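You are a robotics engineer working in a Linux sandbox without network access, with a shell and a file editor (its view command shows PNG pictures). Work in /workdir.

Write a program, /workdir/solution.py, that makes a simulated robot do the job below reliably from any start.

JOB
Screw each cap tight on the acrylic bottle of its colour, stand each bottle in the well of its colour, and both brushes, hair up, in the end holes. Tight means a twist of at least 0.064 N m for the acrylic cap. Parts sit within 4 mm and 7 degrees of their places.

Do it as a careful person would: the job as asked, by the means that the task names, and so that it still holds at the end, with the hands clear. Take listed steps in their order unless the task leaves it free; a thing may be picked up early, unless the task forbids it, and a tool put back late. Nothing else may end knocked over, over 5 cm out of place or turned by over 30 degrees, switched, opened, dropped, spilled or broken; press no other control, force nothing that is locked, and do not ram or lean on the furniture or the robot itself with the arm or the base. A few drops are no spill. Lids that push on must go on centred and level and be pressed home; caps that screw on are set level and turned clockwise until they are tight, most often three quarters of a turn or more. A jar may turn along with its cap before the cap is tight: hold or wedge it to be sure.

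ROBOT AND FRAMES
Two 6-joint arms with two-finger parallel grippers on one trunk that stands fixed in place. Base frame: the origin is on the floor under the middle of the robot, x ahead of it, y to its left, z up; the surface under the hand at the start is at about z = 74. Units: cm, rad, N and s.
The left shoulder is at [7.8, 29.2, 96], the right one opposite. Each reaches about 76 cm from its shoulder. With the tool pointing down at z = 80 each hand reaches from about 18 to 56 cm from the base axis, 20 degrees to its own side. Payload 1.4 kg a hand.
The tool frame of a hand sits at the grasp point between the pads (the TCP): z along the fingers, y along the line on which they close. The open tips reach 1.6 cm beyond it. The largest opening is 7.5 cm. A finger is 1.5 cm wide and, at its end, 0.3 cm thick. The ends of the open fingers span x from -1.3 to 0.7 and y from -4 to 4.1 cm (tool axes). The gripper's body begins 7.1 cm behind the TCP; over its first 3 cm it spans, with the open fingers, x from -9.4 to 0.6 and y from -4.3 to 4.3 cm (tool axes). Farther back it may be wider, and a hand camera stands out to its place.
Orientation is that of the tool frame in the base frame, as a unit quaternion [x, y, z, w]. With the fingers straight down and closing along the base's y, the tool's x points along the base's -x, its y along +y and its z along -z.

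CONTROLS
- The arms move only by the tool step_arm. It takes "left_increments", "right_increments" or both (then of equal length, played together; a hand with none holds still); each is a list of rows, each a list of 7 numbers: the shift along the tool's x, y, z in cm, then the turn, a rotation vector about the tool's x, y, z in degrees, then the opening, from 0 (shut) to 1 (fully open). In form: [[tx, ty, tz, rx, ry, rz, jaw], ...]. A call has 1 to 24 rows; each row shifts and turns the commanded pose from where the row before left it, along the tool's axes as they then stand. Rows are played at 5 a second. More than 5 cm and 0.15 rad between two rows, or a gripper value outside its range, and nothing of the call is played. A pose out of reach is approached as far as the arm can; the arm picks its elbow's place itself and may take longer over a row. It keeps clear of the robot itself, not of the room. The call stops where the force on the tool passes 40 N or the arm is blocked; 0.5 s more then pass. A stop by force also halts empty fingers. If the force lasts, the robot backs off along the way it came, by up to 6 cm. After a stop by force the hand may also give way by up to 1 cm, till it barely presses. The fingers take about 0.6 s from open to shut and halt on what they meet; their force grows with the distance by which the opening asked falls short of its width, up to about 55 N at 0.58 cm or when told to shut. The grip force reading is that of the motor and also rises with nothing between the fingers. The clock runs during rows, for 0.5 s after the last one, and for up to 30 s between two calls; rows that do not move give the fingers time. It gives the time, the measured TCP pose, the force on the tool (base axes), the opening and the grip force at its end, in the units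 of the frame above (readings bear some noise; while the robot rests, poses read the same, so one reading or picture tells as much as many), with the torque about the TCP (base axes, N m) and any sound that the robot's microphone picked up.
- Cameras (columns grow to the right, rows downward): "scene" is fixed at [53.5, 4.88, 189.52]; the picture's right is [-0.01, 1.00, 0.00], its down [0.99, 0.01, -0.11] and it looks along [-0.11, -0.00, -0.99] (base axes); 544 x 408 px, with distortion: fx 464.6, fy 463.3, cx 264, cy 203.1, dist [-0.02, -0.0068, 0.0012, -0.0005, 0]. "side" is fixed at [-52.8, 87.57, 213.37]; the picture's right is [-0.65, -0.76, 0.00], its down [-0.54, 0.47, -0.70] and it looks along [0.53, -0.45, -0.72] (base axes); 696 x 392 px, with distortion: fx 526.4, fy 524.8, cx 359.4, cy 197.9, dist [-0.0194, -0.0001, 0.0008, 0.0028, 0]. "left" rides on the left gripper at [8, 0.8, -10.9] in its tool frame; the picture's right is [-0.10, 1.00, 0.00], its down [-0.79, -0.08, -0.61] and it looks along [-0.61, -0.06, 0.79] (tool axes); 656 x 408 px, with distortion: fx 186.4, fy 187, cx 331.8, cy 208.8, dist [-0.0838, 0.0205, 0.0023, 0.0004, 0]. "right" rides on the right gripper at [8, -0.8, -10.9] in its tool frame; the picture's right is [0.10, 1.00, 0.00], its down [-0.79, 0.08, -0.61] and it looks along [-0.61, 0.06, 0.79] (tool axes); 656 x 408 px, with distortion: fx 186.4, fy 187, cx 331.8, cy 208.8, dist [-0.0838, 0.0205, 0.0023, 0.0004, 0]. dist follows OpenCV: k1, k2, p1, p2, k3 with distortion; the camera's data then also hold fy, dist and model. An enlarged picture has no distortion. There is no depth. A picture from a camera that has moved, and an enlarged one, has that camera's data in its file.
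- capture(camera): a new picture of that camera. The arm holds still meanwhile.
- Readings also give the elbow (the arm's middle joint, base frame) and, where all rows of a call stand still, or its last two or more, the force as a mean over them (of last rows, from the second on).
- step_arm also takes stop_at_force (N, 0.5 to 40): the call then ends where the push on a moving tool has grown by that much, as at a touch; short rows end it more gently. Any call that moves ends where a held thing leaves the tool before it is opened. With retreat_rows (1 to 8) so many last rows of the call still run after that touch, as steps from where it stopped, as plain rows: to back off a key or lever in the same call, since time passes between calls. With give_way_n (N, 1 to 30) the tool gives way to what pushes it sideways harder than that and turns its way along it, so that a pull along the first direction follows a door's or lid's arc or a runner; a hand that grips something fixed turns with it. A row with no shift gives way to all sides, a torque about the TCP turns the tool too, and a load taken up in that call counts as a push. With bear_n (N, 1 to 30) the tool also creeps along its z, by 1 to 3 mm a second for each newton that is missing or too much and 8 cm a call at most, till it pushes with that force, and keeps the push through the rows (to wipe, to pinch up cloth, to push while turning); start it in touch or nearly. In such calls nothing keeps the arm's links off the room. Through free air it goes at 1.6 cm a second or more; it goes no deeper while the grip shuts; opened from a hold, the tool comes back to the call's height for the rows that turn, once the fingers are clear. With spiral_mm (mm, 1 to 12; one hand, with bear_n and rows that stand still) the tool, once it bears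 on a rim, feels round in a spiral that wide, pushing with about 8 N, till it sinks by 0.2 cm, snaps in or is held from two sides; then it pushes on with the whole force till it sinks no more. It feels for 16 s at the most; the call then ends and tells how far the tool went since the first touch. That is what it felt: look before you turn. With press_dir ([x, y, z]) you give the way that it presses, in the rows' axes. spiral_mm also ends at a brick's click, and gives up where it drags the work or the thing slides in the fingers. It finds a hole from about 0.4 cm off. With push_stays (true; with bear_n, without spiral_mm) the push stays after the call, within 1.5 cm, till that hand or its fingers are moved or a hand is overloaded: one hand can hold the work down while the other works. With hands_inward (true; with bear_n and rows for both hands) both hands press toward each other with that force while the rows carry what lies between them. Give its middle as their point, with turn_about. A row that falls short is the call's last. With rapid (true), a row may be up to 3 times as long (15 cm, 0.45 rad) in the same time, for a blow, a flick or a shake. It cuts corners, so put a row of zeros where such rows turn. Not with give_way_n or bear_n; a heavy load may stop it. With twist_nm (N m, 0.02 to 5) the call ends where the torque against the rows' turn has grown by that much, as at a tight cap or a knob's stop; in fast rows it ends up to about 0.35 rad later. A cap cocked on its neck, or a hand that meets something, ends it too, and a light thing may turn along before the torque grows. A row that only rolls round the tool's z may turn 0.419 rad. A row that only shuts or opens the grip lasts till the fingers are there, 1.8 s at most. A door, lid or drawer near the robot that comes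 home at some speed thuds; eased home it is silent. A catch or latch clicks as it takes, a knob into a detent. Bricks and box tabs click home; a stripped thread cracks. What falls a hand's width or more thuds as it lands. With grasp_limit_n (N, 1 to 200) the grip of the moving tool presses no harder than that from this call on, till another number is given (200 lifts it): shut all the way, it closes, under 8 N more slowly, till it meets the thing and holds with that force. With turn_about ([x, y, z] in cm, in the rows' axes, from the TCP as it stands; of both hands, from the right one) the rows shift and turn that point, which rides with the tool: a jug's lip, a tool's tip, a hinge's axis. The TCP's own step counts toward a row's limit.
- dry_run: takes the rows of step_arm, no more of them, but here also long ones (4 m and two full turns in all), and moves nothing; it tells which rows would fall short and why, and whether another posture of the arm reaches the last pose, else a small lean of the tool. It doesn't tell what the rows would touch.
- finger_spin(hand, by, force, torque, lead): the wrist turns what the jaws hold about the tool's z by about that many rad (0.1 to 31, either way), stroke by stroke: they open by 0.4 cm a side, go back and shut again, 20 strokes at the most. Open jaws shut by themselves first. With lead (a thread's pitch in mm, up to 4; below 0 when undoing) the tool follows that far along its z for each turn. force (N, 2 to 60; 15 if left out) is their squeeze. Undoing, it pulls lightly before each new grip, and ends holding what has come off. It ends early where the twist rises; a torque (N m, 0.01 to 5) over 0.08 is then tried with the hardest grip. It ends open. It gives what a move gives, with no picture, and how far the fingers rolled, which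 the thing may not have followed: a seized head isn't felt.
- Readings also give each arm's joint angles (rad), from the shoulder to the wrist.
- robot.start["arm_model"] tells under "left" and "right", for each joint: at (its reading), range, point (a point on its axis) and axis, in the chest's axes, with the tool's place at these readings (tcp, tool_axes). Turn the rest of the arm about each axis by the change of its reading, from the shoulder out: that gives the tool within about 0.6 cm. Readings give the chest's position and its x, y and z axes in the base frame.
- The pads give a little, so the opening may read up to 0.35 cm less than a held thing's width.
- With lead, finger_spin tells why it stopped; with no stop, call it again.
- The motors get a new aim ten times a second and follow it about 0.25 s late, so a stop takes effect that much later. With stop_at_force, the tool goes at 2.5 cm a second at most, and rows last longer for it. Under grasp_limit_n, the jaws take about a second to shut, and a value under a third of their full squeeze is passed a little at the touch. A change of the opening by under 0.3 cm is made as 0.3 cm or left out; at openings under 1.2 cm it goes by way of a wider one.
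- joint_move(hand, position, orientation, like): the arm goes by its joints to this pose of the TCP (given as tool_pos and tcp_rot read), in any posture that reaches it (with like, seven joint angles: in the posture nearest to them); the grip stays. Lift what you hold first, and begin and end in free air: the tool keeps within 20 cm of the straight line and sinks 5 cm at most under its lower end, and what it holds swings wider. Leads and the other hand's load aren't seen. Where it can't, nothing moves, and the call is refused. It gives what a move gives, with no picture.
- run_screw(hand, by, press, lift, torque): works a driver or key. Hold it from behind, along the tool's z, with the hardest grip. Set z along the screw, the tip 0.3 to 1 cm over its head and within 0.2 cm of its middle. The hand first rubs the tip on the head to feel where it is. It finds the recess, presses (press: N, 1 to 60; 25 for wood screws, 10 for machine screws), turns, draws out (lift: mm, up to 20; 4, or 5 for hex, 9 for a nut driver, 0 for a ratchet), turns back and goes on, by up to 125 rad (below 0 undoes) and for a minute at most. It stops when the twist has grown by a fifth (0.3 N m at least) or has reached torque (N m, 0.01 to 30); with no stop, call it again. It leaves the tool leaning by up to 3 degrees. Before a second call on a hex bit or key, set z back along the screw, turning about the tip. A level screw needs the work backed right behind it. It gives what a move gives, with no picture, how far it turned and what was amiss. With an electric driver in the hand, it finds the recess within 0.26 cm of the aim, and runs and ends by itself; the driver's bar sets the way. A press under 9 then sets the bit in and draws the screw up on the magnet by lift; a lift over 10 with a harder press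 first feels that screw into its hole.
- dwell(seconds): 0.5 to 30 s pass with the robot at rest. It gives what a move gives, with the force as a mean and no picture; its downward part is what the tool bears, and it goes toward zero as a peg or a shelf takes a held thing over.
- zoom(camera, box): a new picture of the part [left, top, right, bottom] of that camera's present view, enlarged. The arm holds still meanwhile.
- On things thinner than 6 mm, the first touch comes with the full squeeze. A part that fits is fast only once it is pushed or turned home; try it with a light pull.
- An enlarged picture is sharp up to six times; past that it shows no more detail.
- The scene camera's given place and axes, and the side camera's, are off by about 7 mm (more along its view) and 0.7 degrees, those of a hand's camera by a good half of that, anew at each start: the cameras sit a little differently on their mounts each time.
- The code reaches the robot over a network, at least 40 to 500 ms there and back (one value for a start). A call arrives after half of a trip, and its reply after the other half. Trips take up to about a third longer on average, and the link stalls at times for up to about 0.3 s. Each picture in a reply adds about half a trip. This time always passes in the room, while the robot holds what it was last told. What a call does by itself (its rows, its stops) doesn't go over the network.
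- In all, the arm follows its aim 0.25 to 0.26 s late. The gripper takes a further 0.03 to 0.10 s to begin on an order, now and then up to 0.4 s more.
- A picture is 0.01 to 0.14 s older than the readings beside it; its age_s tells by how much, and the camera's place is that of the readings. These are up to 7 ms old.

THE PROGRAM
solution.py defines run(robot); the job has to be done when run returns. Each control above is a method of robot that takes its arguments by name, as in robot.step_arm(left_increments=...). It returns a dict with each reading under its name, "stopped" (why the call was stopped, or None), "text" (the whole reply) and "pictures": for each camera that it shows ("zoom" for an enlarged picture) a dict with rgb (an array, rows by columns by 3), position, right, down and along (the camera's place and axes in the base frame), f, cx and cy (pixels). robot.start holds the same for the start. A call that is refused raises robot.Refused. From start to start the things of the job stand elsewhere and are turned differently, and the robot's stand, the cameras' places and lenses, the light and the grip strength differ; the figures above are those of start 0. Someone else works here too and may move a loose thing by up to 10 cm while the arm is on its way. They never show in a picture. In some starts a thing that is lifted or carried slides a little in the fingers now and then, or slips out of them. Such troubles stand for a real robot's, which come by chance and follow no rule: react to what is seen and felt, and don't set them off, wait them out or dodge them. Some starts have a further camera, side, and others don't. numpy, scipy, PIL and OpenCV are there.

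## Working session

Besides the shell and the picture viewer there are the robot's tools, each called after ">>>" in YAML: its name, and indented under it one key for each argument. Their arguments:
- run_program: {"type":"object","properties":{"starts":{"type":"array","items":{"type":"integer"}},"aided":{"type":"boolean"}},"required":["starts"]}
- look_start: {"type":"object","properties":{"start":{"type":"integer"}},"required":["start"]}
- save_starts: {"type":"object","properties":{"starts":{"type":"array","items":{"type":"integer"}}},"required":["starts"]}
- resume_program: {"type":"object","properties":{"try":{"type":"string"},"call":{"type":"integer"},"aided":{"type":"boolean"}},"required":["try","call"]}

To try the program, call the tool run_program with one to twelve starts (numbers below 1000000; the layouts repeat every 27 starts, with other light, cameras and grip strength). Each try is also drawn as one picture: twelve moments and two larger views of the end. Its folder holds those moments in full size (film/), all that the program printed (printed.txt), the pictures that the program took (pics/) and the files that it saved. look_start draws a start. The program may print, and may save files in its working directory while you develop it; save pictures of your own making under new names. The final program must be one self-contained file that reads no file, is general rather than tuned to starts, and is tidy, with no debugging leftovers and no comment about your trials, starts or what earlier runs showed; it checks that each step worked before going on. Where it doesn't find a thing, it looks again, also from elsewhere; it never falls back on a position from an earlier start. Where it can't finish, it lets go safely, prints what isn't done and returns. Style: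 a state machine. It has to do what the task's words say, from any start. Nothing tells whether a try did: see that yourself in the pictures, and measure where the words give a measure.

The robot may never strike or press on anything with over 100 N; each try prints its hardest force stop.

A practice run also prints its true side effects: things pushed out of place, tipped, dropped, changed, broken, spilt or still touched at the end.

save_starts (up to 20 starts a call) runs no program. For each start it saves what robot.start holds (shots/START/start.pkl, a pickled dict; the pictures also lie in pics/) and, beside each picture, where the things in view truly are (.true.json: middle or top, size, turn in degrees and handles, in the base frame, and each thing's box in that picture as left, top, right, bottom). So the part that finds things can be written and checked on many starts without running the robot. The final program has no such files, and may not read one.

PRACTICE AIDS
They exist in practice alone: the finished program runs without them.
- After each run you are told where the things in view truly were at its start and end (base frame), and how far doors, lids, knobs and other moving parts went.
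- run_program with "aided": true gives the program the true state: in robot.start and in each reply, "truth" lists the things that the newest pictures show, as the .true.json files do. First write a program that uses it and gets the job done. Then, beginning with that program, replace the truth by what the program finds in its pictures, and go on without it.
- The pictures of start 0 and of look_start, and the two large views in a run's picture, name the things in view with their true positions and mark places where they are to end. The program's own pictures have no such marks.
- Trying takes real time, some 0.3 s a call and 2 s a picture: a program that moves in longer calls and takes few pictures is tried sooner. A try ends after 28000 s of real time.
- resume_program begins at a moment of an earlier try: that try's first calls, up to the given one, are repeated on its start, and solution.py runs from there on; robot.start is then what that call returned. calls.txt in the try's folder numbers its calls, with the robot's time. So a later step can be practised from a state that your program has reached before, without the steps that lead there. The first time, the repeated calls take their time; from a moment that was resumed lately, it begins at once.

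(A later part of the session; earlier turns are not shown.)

```bash
cd /workdir; ls -la . parts dev; wc -l parts/*
```

```text
.:
total 96
drwxr-xr-x 10 agent agent  4096 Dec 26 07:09 .
drwxr-xr-x 22 root  root   4096 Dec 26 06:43 ..
drwxr-xr-x  2 agent agent  4096 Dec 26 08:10 __pycache__
drwxr-xr-x  2 agent agent  4096 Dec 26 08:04 dev
drwxr-xr-x  2 agent agent  4096 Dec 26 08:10 parts
drwxr-xr-x  2 agent agent  4096 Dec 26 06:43 pics
drwxr-xr-x 18 agent agent  4096 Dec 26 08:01 runs
drwxr-xr-x 42 agent agent  4096 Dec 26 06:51 shots
-rw-r--r--  1 agent agent 49973 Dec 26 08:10 solution.py
drwxr-xr-x  3 agent agent  4096 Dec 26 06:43 start0
drwxr-xr-x  2 agent agent  4096 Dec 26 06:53 view

dev:
total 136032
drwxr-xr-x  2 agent agent      4096 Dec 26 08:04 .
drwxr-xr-x 10 agent agent      4096 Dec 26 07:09 ..
-rw-r--r--  1 agent agent      1704 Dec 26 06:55 base.py
-rwxr-xr-x  1 agent agent       389 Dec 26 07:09 build.sh
-rw-r--r--  1 agent agent 109134961 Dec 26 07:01 cal0.pkl
-rw-r--r--  1 agent agent   1609341 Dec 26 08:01 ck_s0cal.pkl
-rw-r--r--  1 agent agent   1609341 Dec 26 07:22 ck_s6above.pkl
-rw-r--r--  1 agent agent   1609341 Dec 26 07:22 ck_s6cal.pkl
-rw-r--r--  1 agent agent  25153998 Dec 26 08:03 close0.pkl
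-rw-r--r--  1 agent agent      2842 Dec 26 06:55 exp1.py
-rw-r--r--  1 agent agent      1315 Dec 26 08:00 exp10.py
-rw-r--r--  1 agent agent      1567 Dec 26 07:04 exp2.py
-rw-r--r--  1 agent agent       843 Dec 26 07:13 exp3.py
-rw-r--r--  1 agent agent      1103 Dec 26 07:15 exp4.py
-rw-r--r--  1 agent agent      1543 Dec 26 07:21 exp5.py
-rw-r--r--  1 agent agent      1553 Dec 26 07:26 exp6.py
-rw-r--r--  1 agent agent      2231 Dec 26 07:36 exp7.py
-rw-r--r--  1 agent agent      2350 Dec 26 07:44 exp8.py
-rw-r--r--  1 agent agent      2036 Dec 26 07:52 exp9.py
-rw-r--r--  1 agent agent      6012 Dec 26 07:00 fit0.py
-rw-r--r--  1 agent agent      2225 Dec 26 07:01 fit1.py
-rw-r--r--  1 agent agent      1959 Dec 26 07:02 fit2.py
-rw-r--r--  1 agent agent      1591 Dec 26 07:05 grid.py
-rw-r--r--  1 agent agent      3662 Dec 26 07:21 harness.py
-rw-r--r--  1 agent agent      1307 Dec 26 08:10 ld.py
-rw-r--r--  1 agent agent     49973 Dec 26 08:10 lib.py
-rw-r--r--  1 agent agent       711 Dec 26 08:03 mk_close.py
-rw-r--r--  1 agent agent       515 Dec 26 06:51 mont.py
-rw-r--r--  1 agent agent       645 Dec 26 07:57 t_bar.py
-rw-r--r--  1 agent agent       621 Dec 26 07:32 t_k.py
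-rw-r--r--  1 agent agent      1311 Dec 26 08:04 t_prof.py
-rw-r--r--  1 agent agent       505 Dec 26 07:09 t_stand.py
-rw-r--r--  1 agent agent       856 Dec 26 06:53 tile.py
-rw-r--r--  1 agent agent       816 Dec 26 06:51 truth.py

parts:
total 76
drwxr-xr-x  2 agent agent  4096 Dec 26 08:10 .
drwxr-xr-x 10 agent agent  4096 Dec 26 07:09 ..
-rw-r--r--  1 agent agent   283 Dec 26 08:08 00_head.py
-rw-r--r--  1 agent agent  5018 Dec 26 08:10 10_geometry.py
-rw-r--r--  1 agent agent  7223 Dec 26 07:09 20_pictures.py
-rw-r--r--  1 agent agent  5559 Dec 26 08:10 30_stand.py
-rw-r--r--  1 agent agent 11887 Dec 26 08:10 40_arm.py
-rw-r--r--  1 agent agent  6127 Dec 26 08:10 50_things.py
-rw-r--r--  1 agent agent  4178 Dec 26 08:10 60_scene.py
-rw-r--r--  1 agent agent  9688 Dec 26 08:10 70_planning.py
   14 parts/00_head.py
  144 parts/10_geometry.py
  142 parts/20_pictures.py
  111 parts/30_stand.py
  227 parts/40_arm.py
  107 parts/50_things.py
   90 parts/60_scene.py
  188 parts/70_planning.py
 1023 total
```

```bash
cd /workdir; cat parts/00_head.py parts/10_geometry.py parts/20_pictures.py
```

```text
"""Paint stand job."""
from dataclasses import dataclass, replace

import cv2
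import numpy as np
from scipy.optimize import least_squares
from scipy.spatial.transform import Rotation

TABLE_Z, BOARD_Z = 74.0, 74.6


class Trouble(Exception):
    """A step did not go as planned."""

# ---------------------------------------------------------------- geometry

UP = np.array([0.0, 0.0, 1.0])
TOOL_DOWN = np.diag([-1.0, 1.0, -1.0])


def unit(v):
    v = np.asarray(v, float)
    return v / np.maximum(np.linalg.norm(v, axis=-1, keepdims=True), 1e-9)


def dot(a, b):
    return (a * b).sum(-1)


def norm(v):
    return np.linalg.norm(v, axis=-1)


def apply(rotation, v):
    return (rotation @ np.asarray(v, float)[..., None])[..., 0]


def inverse(rotation):
    return np.swapaxes(rotation, -1, -2)


def about(axis, angle):
    """Rotations by the given angles about axis 0, 1 or 2."""
    c, s = np.cos(angle), np.sin(angle)
    i, j = (axis + 1) % 3, (axis + 2) % 3
    out = np.zeros(np.shape(angle) + (3, 3))
    out[..., axis, axis] = 1
    out[..., i, i] = out[..., j, j] = c
    out[..., i, j], out[..., j, i] = -s, s
    return out


def from_vector(v):
    return Rotation.from_rotvec(v).as_matrix()


def to_vector(rotation):
    return Rotation.from_matrix(rotation).as_rotvec()


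def angle_between(a, b):
    return np.arctan2(norm(np.cross(a, b)), dot(a, b))


def turn_onto(a, b):
    """The shortest rotation that takes direction a to direction b."""
    return from_vector(unit(np.cross(a, b)) * angle_between(a, b)[..., None])


def across(axis):
    """Two unit vectors at right angles to an axis and to each other."""
    first = unit(np.cross(axis, np.where(np.abs(axis[..., 2:]) > 0.9, [1.0, 0, 0], UP)))
    return first, np.cross(axis, first)


def tool_axes(heading, lean):
    """Tool axes with level jaws, leaning from straight down toward a heading."""
    return about(2, heading) @ about(1, -np.asarray(lean, float)) @ TOOL_DOWN


def grid(*ranges):
    """All combinations of the given values, one array for each range."""
    return [a.ravel() for a in np.meshgrid(*ranges, indexing="ij")]


def cube(centre, half):
    return centre + np.stack(grid(*[[-half, half]] * 3), 1)


def degrees(first, last, step):
    return np.radians(np.arange(first, last + step / 2, step))


@dataclass
class Solid:
    """A box, or a cylinder about its third axis, with half its sizes."""
    centre: np.ndarray
    axes: np.ndarray
    half: np.ndarray
    round: bool = False

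    def distance(self, points):
        """No more than the distance of the points from the solid; negative inside it."""
        x, y, z = np.moveaxis(np.abs((points - self.centre) @ self.axes), -1, 0)
        if self.round:
            return np.maximum(np.hypot(x, y) - self.half[0], z - self.half[2])
        return np.maximum(np.maximum(x - self.half[0], y - self.half[1]), z - self.half[2])


# -------------------------------------------------------------- kinematics

JOINT_LOW = np.array([-2.583, -1.536, 0.40, -1.536, 0.25, -2.059])
JOINT_HIGH = np.array([3.019, 2.059, 3.054, 1.536, 2.89, 2.059])
SHOULDER_OUT, UPPER_ARM, WRIST_LINK = 2.0, 26.4, 7.4
FOREARM = np.array([24.5, 0.0, 6.0])
WRIST_TO_TCP = np.array([4.4, 0.0, 16.63])


def arm_root(side):
    return np.array([6.0, 30.0 * side, 96.0])


def forward(side, q):
    """The ideal arm: TCP, tool axes, and the places of shoulder, elbow and both wrist joints."""
    q = np.moveaxis(np.asarray(q, float), -1, 0)
    plane = about(2, -side * q[0])
    shoulder = arm_root(side) + apply(plane, [SHOULDER_OUT, 0, 0])
    elbow = shoulder + apply(plane @ about(1, q[1]), [0, 0, UPPER_ARM])
    pitch = elbow + apply(plane @ about(1, q[1] + q[2] - np.pi / 2), FOREARM)
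    link = plane @ about(1, q[1] + q[2] + q[3] - np.pi)
    wrist = pitch + apply(link, [0, 0, -WRIST_LINK])
    axes = link @ about(0, side * (q[4] - np.pi / 2)) @ about(2, side * q[5]) @ TOOL_DOWN
    return wrist + apply(axes, WRIST_TO_TCP), axes, (shoulder, elbow, pitch, wrist)


def backward(side, tcp, axes):
    """Joint angles of the ideal arm for a tool pose; NaN where it is too far away."""
    wrist = tcp - apply(axes, WRIST_TO_TCP) - arm_root(side)
    heading = np.arctan2(wrist[..., 1], wrist[..., 0])
    m = about(2, -heading) @ axes @ TOOL_DOWN
    swing = np.arcsin(np.clip(-m[..., 1, 2], -1, 1))
    pitch = np.arctan2(m[..., 0, 2], m[..., 2, 2])
    roll = np.arctan2(m[..., 1, 0], m[..., 1, 1])
    out = np.hypot(wrist[..., 0], wrist[..., 1]) - SHOULDER_OUT + WRIST_LINK * np.sin(pitch)
    high = wrist[..., 2] + WRIST_LINK * np.cos(pitch)
    forearm = norm(FOREARM)
    cosine = (out ** 2 + high ** 2 - UPPER_ARM ** 2 - forearm ** 2) / (2 * UPPER_ARM * forearm)
    bend = np.arccos(np.where(np.abs(cosine) <= 1, cosine, np.nan))
    shoulder = np.arctan2(out, high) - np.arctan2(forearm * np.sin(bend), UPPER_ARM + forearm * cosine)
    elbow = bend + np.arctan2(FOREARM[2], FOREARM[0])
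    return np.stack([-side * heading, shoulder, elbow, pitch + np.pi - shoulder - elbow,
                     side * swing + np.pi / 2, side * roll], -1)


def joint_room(q):
    """How far the nearest joint is from its end; negative where a pose can't be reached."""
    return np.nan_to_num(np.minimum(q - JOINT_LOW, JOINT_HIGH - q).min(-1), nan=-1.0)

# ---------------------------------------------------------------- pictures


class View:
    """A picture together with the best known pose of its camera."""

    def __init__(self, picture, place=None, axes=None):
        self.rgb = picture["rgb"]
        self.size = np.array(self.rgb.shape[1::-1])
        self.focal = np.array([picture["f"], picture.get("fy", picture["f"])])
        self.centre = np.array([picture["cx"], picture["cy"]])
        self.dist = picture.get("dist")
        self.stated_place = np.array(picture["position"], float)
        self.stated_axes = Rotation.from_matrix(
            np.stack([picture["right"], picture["down"], picture["along"]], 1)).as_matrix()
        self.place = self.stated_place if place is None else place
        self.axes = self.stated_axes if axes is None else axes
        self.hidden = None

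    def project(self, points):
        local = (points - self.place) @ self.axes
        xy = local[..., :2] / np.maximum(local[..., 2:], 0.1)
        if self.dist is not None:
            k1, k2, p1, p2 = self.dist[:4]
            x, y = xy[..., 0], xy[..., 1]
            rr = np.minimum(x * x + y * y, 9.0)
            radial = 1 + k1 * rr + k2 * rr * rr
            xy = np.stack([x * radial + 2 * p1 * x * y + p2 * (rr + 2 * x * x),
                           y * radial + 2 * p2 * x * y + p1 * (rr + 2 * y * y)], -1)
        return self.centre + self.focal * xy

    def on_level(self, pixels, z):
        """Where the rays through pixels of an undistorted picture meet the level z."""
        xy = (np.asarray(pixels, float) - self.centre) / self.focal
        rays = np.concatenate([xy, np.ones_like(xy[..., :1])], -1) @ self.axes.T
        return self.place + rays * (z - self.place[2]) / np.minimum(rays[..., 2:], -1e-3)

    def shows(self, pixels, border=2):
        inside = np.all((pixels >= border) & (pixels <= self.size - 1 - border), -1)
        return inside if self.hidden is None else inside & (sample(self.hidden, pixels) < 0.5)

    def scale_at(self, point):
        """Pixels to the centimetre at a point."""
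        return self.focal[0] / max((point - self.place) @ self.axes[:, 2], 1.0)

    def smooth(self, blur):
        return cv2.GaussianBlur(np.sqrt(self.rgb.astype(np.float32) + 4), (0, 0), blur)


def sample(image, pixels):
    """Interpolated values of an image at an array of pixel positions."""
    flat = np.clip(np.asarray(pixels, np.float32).reshape(-1, 2), -1e4, 1e4)
    padded = np.concatenate([flat, np.zeros((-len(flat) % 256, 2), np.float32)]).reshape(-1, 256, 2)
    values = cv2.remap(image, padded, None, cv2.INTER_LINEAR, borderMode=cv2.BORDER_REPLICATE)
    return values.reshape((-1,) + image.shape[2:])[:len(flat)].reshape(np.shape(pixels)[:-1] + image.shape[2:])


def project_edges(view, points, tangents):
    """Pixels of edge points and the normals of the edges there."""
    pixels = view.project(points)
    along = unit(view.project(points + 0.01 * tangents) - pixels)
    return pixels, np.stack([-along[..., 1], along[..., 0]], -1)


def nearest_edges(image, pixels, normals, reach):
    """For each pixel, the offset along its normal to a clear nearby edge, and whether there is one."""
    steps = np.arange(-reach - 1.5, reach + 1.51, 0.5)
    profile = sample(image, pixels[:, None] + steps[:, None] * normals[:, None])
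    slope = norm(profile[:, 2:] - profile[:, :-2])
    before, middle, after, steps = slope[:, :-2], slope[:, 1:-1], slope[:, 2:], steps[2:-2]
    peaks = (middle >= before) & (middle >= after)
    merit = np.minimum(middle, 0.6) * peaks * np.exp(-0.5 * (steps / (0.6 * reach)) ** 2)
    best = np.arange(len(pixels)), merit.argmax(1)
    curve = np.minimum(before[best] - 2 * middle[best] + after[best], -1e-6)
    return steps[best[1]] + 0.25 * (before[best] - after[best]) / curve, merit[best] > 0.07


def search_outline(view, outline, guess, spread, rng, count=3000):
    """Coarse random search for the parameters at which an outline lies along edges of the picture."""
    image = view.smooth(2.0)
    gx, gy = cv2.Sobel(image, -1, 1, 0) / 8, cv2.Sobel(image, -1, 0, 1) / 8
    xx, xy, yy = dot(gx, gx), dot(gx, gy), dot(gy, gy)
    field = cv2.GaussianBlur(np.stack([xx - yy, 2 * xy], 2) / (xx + yy + 0.004)[..., None], (0, 0), 1.5)

    def merit(trials):
        points, tangents, usable = outline(trials, view)
        pixels, n = project_edges(view, points, tangents)
        f = sample(field, pixels)
        agreement = f[..., 0] * (n[..., 0] ** 2 - n[..., 1] ** 2) + 2 * f[..., 1] * n[..., 0] * n[..., 1]
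        return (agreement * (usable & view.shows(pixels))).mean(-1)

    trials = guess + spread * rng.normal(size=(count, len(guess)))
    for shrink in (0.25, 0.16, 0.1, 0.07, 0.045, 0.0):
        merits = np.concatenate([merit(part) for part in np.array_split(trials, len(trials) // 250 + 1)])
        best = trials[np.argsort(-merits)[:12]]
        trials = np.vstack([best, np.repeat(best, 30, 0) + shrink * spread * rng.normal(size=(360, len(guess)))])
    return best[0]


@dataclass
class Fit:
    values: np.ndarray
    share: float            # of the edge points in view, the part that lies on edges
    count: int              # edge points that lie on edges
    covariance: np.ndarray


def fit_outline(views, outline, guess, spread, reaches=(8, 5, 3, 3), prior=None):
    """Refine the parameters of an outline on the edges in one or more views."""
    values, prior = np.array(guess, float), guess if prior is None else prior
    nudges = np.vstack([np.zeros(len(values)), 1e-3 * np.eye(len(values))])
    for reach in reaches:
        targets, in_view = [], 0
        for view in views:
            points, tangents, usable = outline(values, view)
            pixels, normals = project_edges(view, points, tangents)
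            usable = usable & view.shows(pixels, 4)
            offsets, found = nearest_edges(view.smooth(0.8 + 0.08 * reach), pixels, normals, reach)
            targets.append((view, pixels + offsets[:, None] * normals, normals, usable & found))
            in_view += usable.sum()
        for _ in range(5):
            errors = np.concatenate([dot(view.project(outline(values + nudges, view)[0]) - edges, normals)[:, used]
                                     for view, edges, normals, used in targets], 1)
            slopes, errors = (errors[1:] - errors[0]).T / 1e-3, errors[0]
            weighted = slopes / (1 + (errors / (0.25 * reach)) ** 2)[:, None]
            information = weighted.T @ slopes + np.diag(1 / spread ** 2)
            values = values - np.linalg.solve(information, weighted.T @ errors + (values - prior) / spread ** 2)
    count = int((np.abs(errors) < 1.3).sum())
    return Fit(values, count / max(in_view, 1), count, np.linalg.inv(information))


def straight_edge(start, end, count):
    start, end = np.array(start, float), np.array(end, float)
    parts = 0.07 + 0.86 * (np.arange(count)[:, None] + 0.5) / count
    return start + parts * (end - start), np.tile(unit(end - start), (count, 1))


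def level_circle(centre, radius, count):
    a = np.arange(count) * 2 * np.pi / count
    out = np.stack([np.cos(a), np.sin(a), 0 * a], 1)
    return np.array(centre) + radius * out, np.cross(UP, out)
```

```bash
cd /workdir; cat parts/30_stand.py parts/40_arm.py
```

```text
# ------------------------------------------------------------------- stand

# The stand's own frame: x across it and away from the colour marks, y along it, z up from its foot.
STAND_HALF = np.array([3.2, 16.8])
DECK_HEIGHT, POST_HEIGHT, POST_INSIDE = 3.2, 6.6, 13.8
WELL_RADIUS, HOLE_RADIUS, ROW_X, HOLE_Y = 1.8, 0.54, 0.4, 15.3
WELL_FLOOR, HOLE_FLOOR = 0.6, 0.6
WELL_YS = 5.4 * np.arange(-2, 3)
MARK_XS, MARK_ZS, MARK_HALF = (-2.86, -1.78), (1.32, 2.72), 1.495


def stand_edges():
    """Points on the stand's edges, with their tangents and the normals of their faces."""
    edges = []

    def frame(corners, counts, normal):
        for i in range(4):
            edges.append(straight_edge(corners[i], corners[(i + 1) % 4], counts[i % 2]) + (normal,))

    side, end = STAND_HALF
    for y in WELL_YS:
        low, high = y - MARK_HALF, y + MARK_HALF
        edges.append(level_circle([ROW_X, y, DECK_HEIGHT], WELL_RADIUS, 24) + (UP,))
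        frame([[x, b, DECK_HEIGHT] for x, b in zip(np.repeat(MARK_XS, 2), (low, high, high, low))], (4, 3), UP)
        frame([[-side, b, z] for z, b in zip(np.repeat(MARK_ZS, 2), (low, high, high, low))], (4, 3), [-1, 0, 0])
    for s in (-1, 1):
        edges.append(level_circle([ROW_X, s * HOLE_Y, POST_HEIGHT], HOLE_RADIUS, 16) + (UP,))
        frame([[x, s * y, POST_HEIGHT] for x, y in ((-side, POST_INSIDE), (side, POST_INSIDE), (side, end),
                                                    (-side, end))], (10, 6), UP)
        edges.append(straight_edge([s * side, -13, DECK_HEIGHT], [s * side, 13, DECK_HEIGHT], 24) + (UP,))
    return (np.vstack([e[0] for e in edges]), np.vstack([e[1] for e in edges]),
            np.vstack([np.tile(e[2], (len(e[0]), 1)) for e in edges]))


class Stand:
    POINTS, TANGENTS, NORMALS = stand_edges()

    def __init__(self, x, y, yaw):
        self.origin, self.yaw, self.axes = np.array([x, y, BOARD_Z]), yaw, about(2, yaw)

    def at(self, local):
        return self.origin + np.asarray(local, float) @ self.axes.T

    def local(self, points):
        return (points - self.origin) @ self.axes

    def corners(self, margin):
        x, y = STAND_HALF + margin
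        return self.at(np.stack(grid([-x, x], [-y, y], [0, POST_HEIGHT]), 1))

    def solids(self):
        side, end = STAND_HALF
        posts = [([0, way * (POST_INSIDE + end) / 2, POST_HEIGHT / 2], [side, (end - POST_INSIDE) / 2, POST_HEIGHT / 2])
                 for way in (-1, 1)]
        return [Solid(self.at(centre), self.axes, np.array(half))
                for centre, half in posts + [([0, 0, DECK_HEIGHT / 2], [side, end, DECK_HEIGHT / 2])]]

    def wells(self):
        return self.at(np.stack(grid(ROW_X, WELL_YS, WELL_FLOOR), 1))

    def holes(self):
        return self.at(np.stack(grid(ROW_X, [-HOLE_Y, HOLE_Y], HOLE_FLOOR), 1))

    def outline(self, correction, view):
        """The stand's edges as a view would show them whose camera is turned and shifted by a correction."""
        points = self.at(self.POINTS)
        turn = from_vector(correction[..., :3])
        usable = dot(unit(view.place - points), self.NORMALS @ self.axes.T) > 0.2
        moved = (points - view.place - correction[..., None, 3:]) @ turn + view.place
        return moved, self.TANGENTS @ self.axes.T @ turn, usable

    def locate_camera(self, view, spread, rng=None):
        """Correct a view's camera pose by the stand. With rng, a wide search comes first."""
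        spread, guess = np.repeat(spread, 3), np.zeros(6)
        if rng is not None:
            guess = search_outline(view, self.outline, guess, spread, rng)
        fit = fit_outline([view], self.outline, guess, spread, prior=np.zeros(6))
        if fit.share < 0.62 or fit.count < 130:
            return False
        view.axes, view.place = from_vector(fit.values[:3]) @ view.axes, view.place + fit.values[3:]
        return True


def stand_candidates(view):
    """Likely poses of the stand, from a map of the view at the height of its deck."""
    cell = 0.4
    xs, ys = np.arange(0, 100, cell), np.arange(-75, 75, cell)
    ground = np.stack(np.meshgrid(xs, ys, [BOARD_Z + DECK_HEIGHT], indexing="ij"), -1)[:, :, 0]
    chart = sample(view.smooth(max(0.3, 0.35 * cell * view.scale_at(ground[125, 187]))), view.project(ground))
    chart = np.log(chart[..., 0])
    span = np.arange(-50, 51) * cell
    u, v = np.meshgrid(span, span, indexing="ij")
    found = []
    for yaw in degrees(-88, 90, 2):
        x, y = u * np.cos(yaw) + v * np.sin(yaw), v * np.cos(yaw) - u * np.sin(yaw)
        wood = (np.abs(x) < STAND_HALF[0]) & (np.abs(y) < STAND_HALF[1])
        wells = np.hypot(x[..., None], y[..., None] - WELL_YS).min(-1) < WELL_RADIUS
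        around = (np.abs(x) < STAND_HALF[0] + 2) & (np.abs(y) < STAND_HALF[1] + 2) & ~wood
        web = wood & ~wells & (np.abs(x) < 1.5)
        responses = [cv2.filter2D(chart, -1, (bright / bright.sum() - dark / dark.sum()).astype(np.float32))
                     for bright, dark in ((wood & ~wells, around & (x > 0)), (wood & ~wells, around & (x < 0)),
                                          (2 * web, wells))]
        merit = np.minimum(np.minimum(*responses[:2]), 2 * responses[2]) + responses[2]
        i, j = np.unravel_index(merit.argmax(), merit.shape)
        found.append((merit[i, j], xs[i], ys[j], yaw))
    chosen = []
    for _, x, y, yaw in sorted(found, reverse=True):
        if all(np.hypot(x - a, y - b) > 2.5 or abs(yaw - c) > 0.15 for a, b, c in chosen):
            chosen.append((x, y, yaw))
    return [Stand(*pose) for pose in chosen[:4]]

# -------------------------------------------------------------------- arms

FULL_GAP = 7.5
JOINT_FRICTION = np.array([0.002, 0.004, 0.002, 0.009, 0.008, 0.010])    # rad by which a joint trails its aim
JOINT_SLACK = np.array([0.001, 0.0015, 0.002, 0.003, 0.003, 0.005])      # rad that count as arrived
JOINT_STIFFNESS = np.array([320, 320, 320, 25, 25, 25]) * 100.0          # N cm / rad

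# A finger in tool axes, level by level: z, its edge toward -x, its thickness.
FINGER = np.array([(1.6, -0.6, 0.3), (0.9, -1.2, 0.47), (0.1, -1.9, 0.66), (-0.9, -2.8, 0.9), (-2.2, -4.0, 1.5),
                   (-3.8, -5.5, 2.3), (-5.1, -9.6, 2.8)])
FINGER_FRONT = 0.65
FINGER_BALLS = np.array([(x, way * thick / 2, z - 0.3 * thick, thick / 2) for z, back, thick in FINGER
                         for x in np.linspace(back + thick / 2, FINGER_FRONT - thick / 2,
                                              int((FINGER_FRONT - back) / (0.5 + thick / 2)) + 2)
                         for way in (-1, 1)])
HAND_BALLS = np.array([(x, y, -7.3, 1.8) for x in (-8.3, -5.7, -3.1, -0.5) for y in (-3.3, -1.1, 1.1, 3.3)]
                      + [(-4.4, 0, -10.5, 3.6), (-8.3, 0, -9.6, 2.2), (-4.4, 0, -13.5, 3.6), (-4.4, 0, -16.6, 4.6),
                         (0.5, 0, -12.3, 1.6), (3, 0, -12.3, 1.6), (5.5, 0, -12.3, 1.6), (8.7, 0, -11.8, 2.9)])


class Camera:
    """One of the robot's cameras. `pose_of` corrects the stated pose of its pictures."""

    def __init__(self, robot, name):
        self.robot, self.name = robot, name
        self.full = View(robot.start["pictures"][name])
        self.turn, self.shift = np.eye(3), np.zeros(3)

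    def pose_of(self, view):
        return view.stated_place + self.shift, self.turn @ view.stated_axes

    def adopt(self, view):
        self.turn, self.shift = view.axes @ view.stated_axes.T, view.place - view.stated_place

    def look(self, points):
        """An enlarged picture that takes in the points."""
        self.full.place, self.full.axes = self.pose_of(self.full)
        size = self.full.size
        pixels = np.clip(self.full.project(points), 0, size)
        half = np.maximum(np.ptp(pixels, axis=0) / size, 1 / 6).max() * size / 2
        middle = np.clip((pixels.min(0) + pixels.max(0)) / 2, half, size - half)
        box = [int(round(v)) for v in np.concatenate([middle - half, middle + half])]
        view = View(self.robot.zoom(camera=self.name, box=box)["pictures"]["zoom"])
        view.place, view.axes = self.pose_of(view)
        return view


class HandCamera(Camera):
    def __init__(self, robot, arm):
        super().__init__(robot, arm.name)
        self.arm = arm
        tcp, axes, _ = forward(arm.side, arm.q)
        self.mount_place, self.mount_axes = (self.full.place - tcp) @ axes, axes.T @ self.full.axes

    def joints_of(self, view):
        axes = view.stated_axes @ self.mount_axes.T
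        return backward(self.arm.side, view.stated_place - axes @ self.mount_place, axes)

    def pose_at(self, q):
        tcp, axes = self.arm.pose(q)
        errors = self.arm.errors
        return (tcp + apply(axes, self.mount_place + errors[14:17]),
                axes @ from_vector(errors[11:14]) @ self.mount_axes)

    def pose_of(self, view):
        return self.pose_at(self.arm.q if view is self.full else self.joints_of(view))

    def look(self, points):
        """As for any camera, but with the arm at rest and the hand's own fingers masked."""
        self.arm.rest()
        view = super().look(points)
        tcp, axes = self.arm.pose()
        mask = np.zeros(view.rgb.shape[:2], np.uint8)
        finger = np.array([(x, self.arm.gap / 2 + y, z + 0.05) for z, back, thick in FINGER
                           for x in (back - 0.1, FINGER_FRONT + 0.1) for y in (-0.05, thick + 0.15)])
        palm = np.stack(grid([-9.6, 0.8], [-6, 6], [-5.6, -8]), 1)
        for part in (finger, finger * [1, -1, 1], palm):
            pixels = np.clip(view.project(tcp + part @ axes.T), -2e4, 2e4).astype(np.int32)
            cv2.fillConvexPoly(mask, cv2.convexHull(pixels), 1)
        view.hidden = mask.astype(np.float32)
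        return view


class Arm:
    """One arm, with a model of how its true pose differs from its readings."""

    # joint zeros, shift and tilt of the arm's foot, turn and shift of the hand camera
    ERROR_SPREAD = np.repeat([0.015, 0.03, 0.9, 0.008, 0.004, 0.35], [3, 3, 3, 2, 3, 3])

    def __init__(self, robot, name):
        self.robot, self.name, self.side = robot, name, 1 if name == "left" else -1
        self.errors = np.zeros(17)
        self.read(robot.start)
        self.aim, self.opening = self.q, self.gap
        self.load = None                # what the hand holds, in tool axes
        self.moving, self.parked = False, False
        self.camera = HandCamera(robot, self)

    def read(self, reply):
        axes = Rotation.from_quat(reply[self.name + "_tcp_rot"]).as_matrix()
        self.q = backward(self.side, np.array(reply[self.name + "_tool_pos"]), axes)
        if np.isnan(self.q).any():
            self.q = np.delete(reply[self.name + "_joint angles"], 2)
        self.gap, self.force = reply[self.name + "_finger_gap"], np.array(reply[self.name + "_ft_force"])
        return reply

    def foot(self):
        return arm_root(self.side), from_vector(np.append(self.errors[9:11], 0)), self.errors[6:9]

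    def pose(self, q=None):
        """The true TCP and tool axes at joint readings."""
        tcp, axes, _ = forward(self.side, (self.q if q is None else q) + self.errors[:6])
        root, tilt, shift = self.foot()
        return (tcp - root) @ tilt.T + root + shift, tilt @ axes

    def joints(self, tcp, axes):
        """The joint readings at which the tool truly has a pose."""
        root, tilt, shift = self.foot()
        return backward(self.side, (tcp - shift - root) @ tilt + root, tilt.T @ axes) - self.errors[:6]

    def balls(self, q, gap, load=None):
        """Centres and radii of balls that cover the hand, its load and the forearm."""
        fingers = FINGER_BALLS + np.sign(FINGER_BALLS) * [0, gap / 2, 0, 0]
        parts = np.vstack([fingers, HAND_BALLS] + ([] if load is None else [np.column_stack(load.balls())]))
        tcp, axes = self.pose(q)
        _, elbow, pitch, _ = (joint[..., None, :] for joint in forward(self.side, q)[2])
        forearm = pitch + np.linspace(0, 1, 6)[:, None] * (elbow - pitch)
        return (np.concatenate([tcp[..., None, :] + parts[:, :3] @ inverse(axes), forearm], -2),
                np.append(parts[:, 3], np.full(6, 5.0)))

    def calibrate(self, views):
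        """Fit the error model to views whose true camera poses are known; gives the misfit, 1 being usual."""
        q = np.array([self.camera.joints_of(v) for v in views])
        places, axes = np.array([v.place for v in views]), np.array([v.axes for v in views])

        def misfit(errors):
            self.errors = errors
            place, turned = self.camera.pose_at(q)
            return np.concatenate([(place - places).ravel() / 0.06, to_vector(turned @ inverse(axes)).ravel() / 0.0025,
                                   errors / self.ERROR_SPREAD])

        result = least_squares(misfit, self.errors, x_scale=self.ERROR_SPREAD, loss="soft_l1", f_scale=2.5)
        self.errors = result.x
        return np.sqrt(np.mean(result.fun[:6 * len(views)] ** 2))

    def anchor(self):
        """Set the commanded pose, which steps are counted from, to where the arm is."""
        self.aim = np.clip(self.q, JOINT_LOW + 0.01, JOINT_HIGH - 0.01)
        tcp, axes, _ = forward(self.side, self.aim)
        self.read(self.robot.joint_move(
            hand=self.name, position=tcp.tolist(), orientation=Rotation.from_matrix(axes).as_quat().tolist(),
            like=np.insert(self.aim, 2, 0).tolist()))

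    def rest(self):
        if self.moving:
            self.read(self.robot.dwell(seconds=0.5))
        self.moving = False

    def send(self, aims, **options):
        """Play one row for each of at most 24 joint aims. Gives the reason if the call ended early."""
        tcp, axes, _ = forward(self.side, np.vstack([self.aim, aims]))
        back = inverse(axes[:-1])
        rows = np.column_stack([apply(back, np.diff(tcp, axis=0)), np.degrees(to_vector(back @ axes[1:])),
                                np.full(len(aims), self.opening / FULL_GAP)])
        reply = self.read(self.robot.step_arm(**{self.name + "_increments": rows.tolist()}, **options))
        self.moving, self.parked = np.abs(rows[-2:, :6]).max() > 0, False
        stopped = reply["stopped"] or next((key for key in reply if "out of reach" in key), None)
        self.aim = self.q if stopped else aims[-1]
        return stopped

    def aims_along(self, path, stride, push):
        """Aims for a path of joint angles, set ahead by the joints' friction and by their give under a push."""
        path = np.vstack([self.q, path])
        tcp, axes, _ = forward(self.side, path)
        cost = np.maximum(norm(np.diff(tcp, axis=0)) / stride,
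                          norm(to_vector(inverse(axes[:-1]) @ axes[1:])) / min(0.11, 0.06 * stride))
        progress = np.concatenate([[0], np.cumsum(cost + 1e-6)])
        stations = np.linspace(0, progress[-1], int(progress[-1]) + 2)
        points = np.stack([np.interp(stations, progress, column) for column in path.T], 1)
        lead, aims = np.clip(self.aim - self.q, -JOINT_FRICTION, JOINT_FRICTION), []
        for before, point in zip(points, points[1:]):
            keen = np.minimum(np.abs(point - before) / (0.5 * JOINT_SLACK), 1)
            lead = lead + keen * (JOINT_FRICTION * np.sign(point - before) - lead)
            aims.append(point + lead + self.give(point, push))
        return np.array(aims)

    def give(self, q, push):
        """How far the joints yield when the TCP pushes straight down with a force."""
        heights = forward(self.side, q + np.vstack([np.zeros(6), 1e-5 * np.eye(6)]))[0][:, 2]
        return -push * (heights[1:] - heights[0]) / 1e-5 / JOINT_STIFFNESS

    def follow(self, path, stride=3.0, push=0.0):
        aims = self.aims_along(path, stride, push)
        aims = np.vstack([aims, np.tile(aims[-1], (2, 1))])
        for part in np.array_split(aims, (len(aims) - 1) // 24 + 1):
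            stopped = self.send(part)
            if stopped:
                raise Trouble(f"the {self.name} arm was stopped: {stopped}")

    def glide(self, tcp, axes, stride=1.0, push=0.0):
        """Move straight to a pose; gives its joint angles."""
        first, turned = self.pose()
        parts = np.linspace(0, 1, 9)[1:, None]
        path = self.joints(first + parts * (tcp - first), from_vector(parts * to_vector(axes @ turned.T)) @ turned)
        if joint_room(path).min() < 0:
            raise Trouble(f"the {self.name} arm can't reach that far")
        self.follow(path, stride, push)
        return path[-1]

    def settle(self, q, tolerance, point, tries=8):
        """Nudge the aim until a point of the tool rests where the joint angles q put it."""
        for attempt in range(tries):
            if self.miss(q, point) < tolerance * (1 + attempt / tries):
                break
            error = np.clip(q - self.q, -0.03, 0.03)
            way = np.sign(error)
            slack = np.maximum(0.7 * JOINT_FRICTION - (self.aim - self.q) * way, 0) * way
            self.send(np.tile(self.aim + np.where(np.abs(error) > JOINT_SLACK, 0.7 * error + slack, 0), (3, 1)))

    def miss(self, q, point):
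        tcp, axes = self.pose(np.array([self.q, q]))
        shift = np.diff(tcp + apply(axes, point), axis=0)[0]
        return norm(shift * [1, 1, 0.5]) + max(0, 5 * norm(to_vector(axes[0] @ axes[1].T)) - 0.07)

    def grip(self, opening, force=None):
        self.opening = float(np.clip(opening, 0, FULL_GAP))
        self.send(np.tile(self.aim, (2, 1)), **({} if force is None else {"grasp_limit_n": force}))
```

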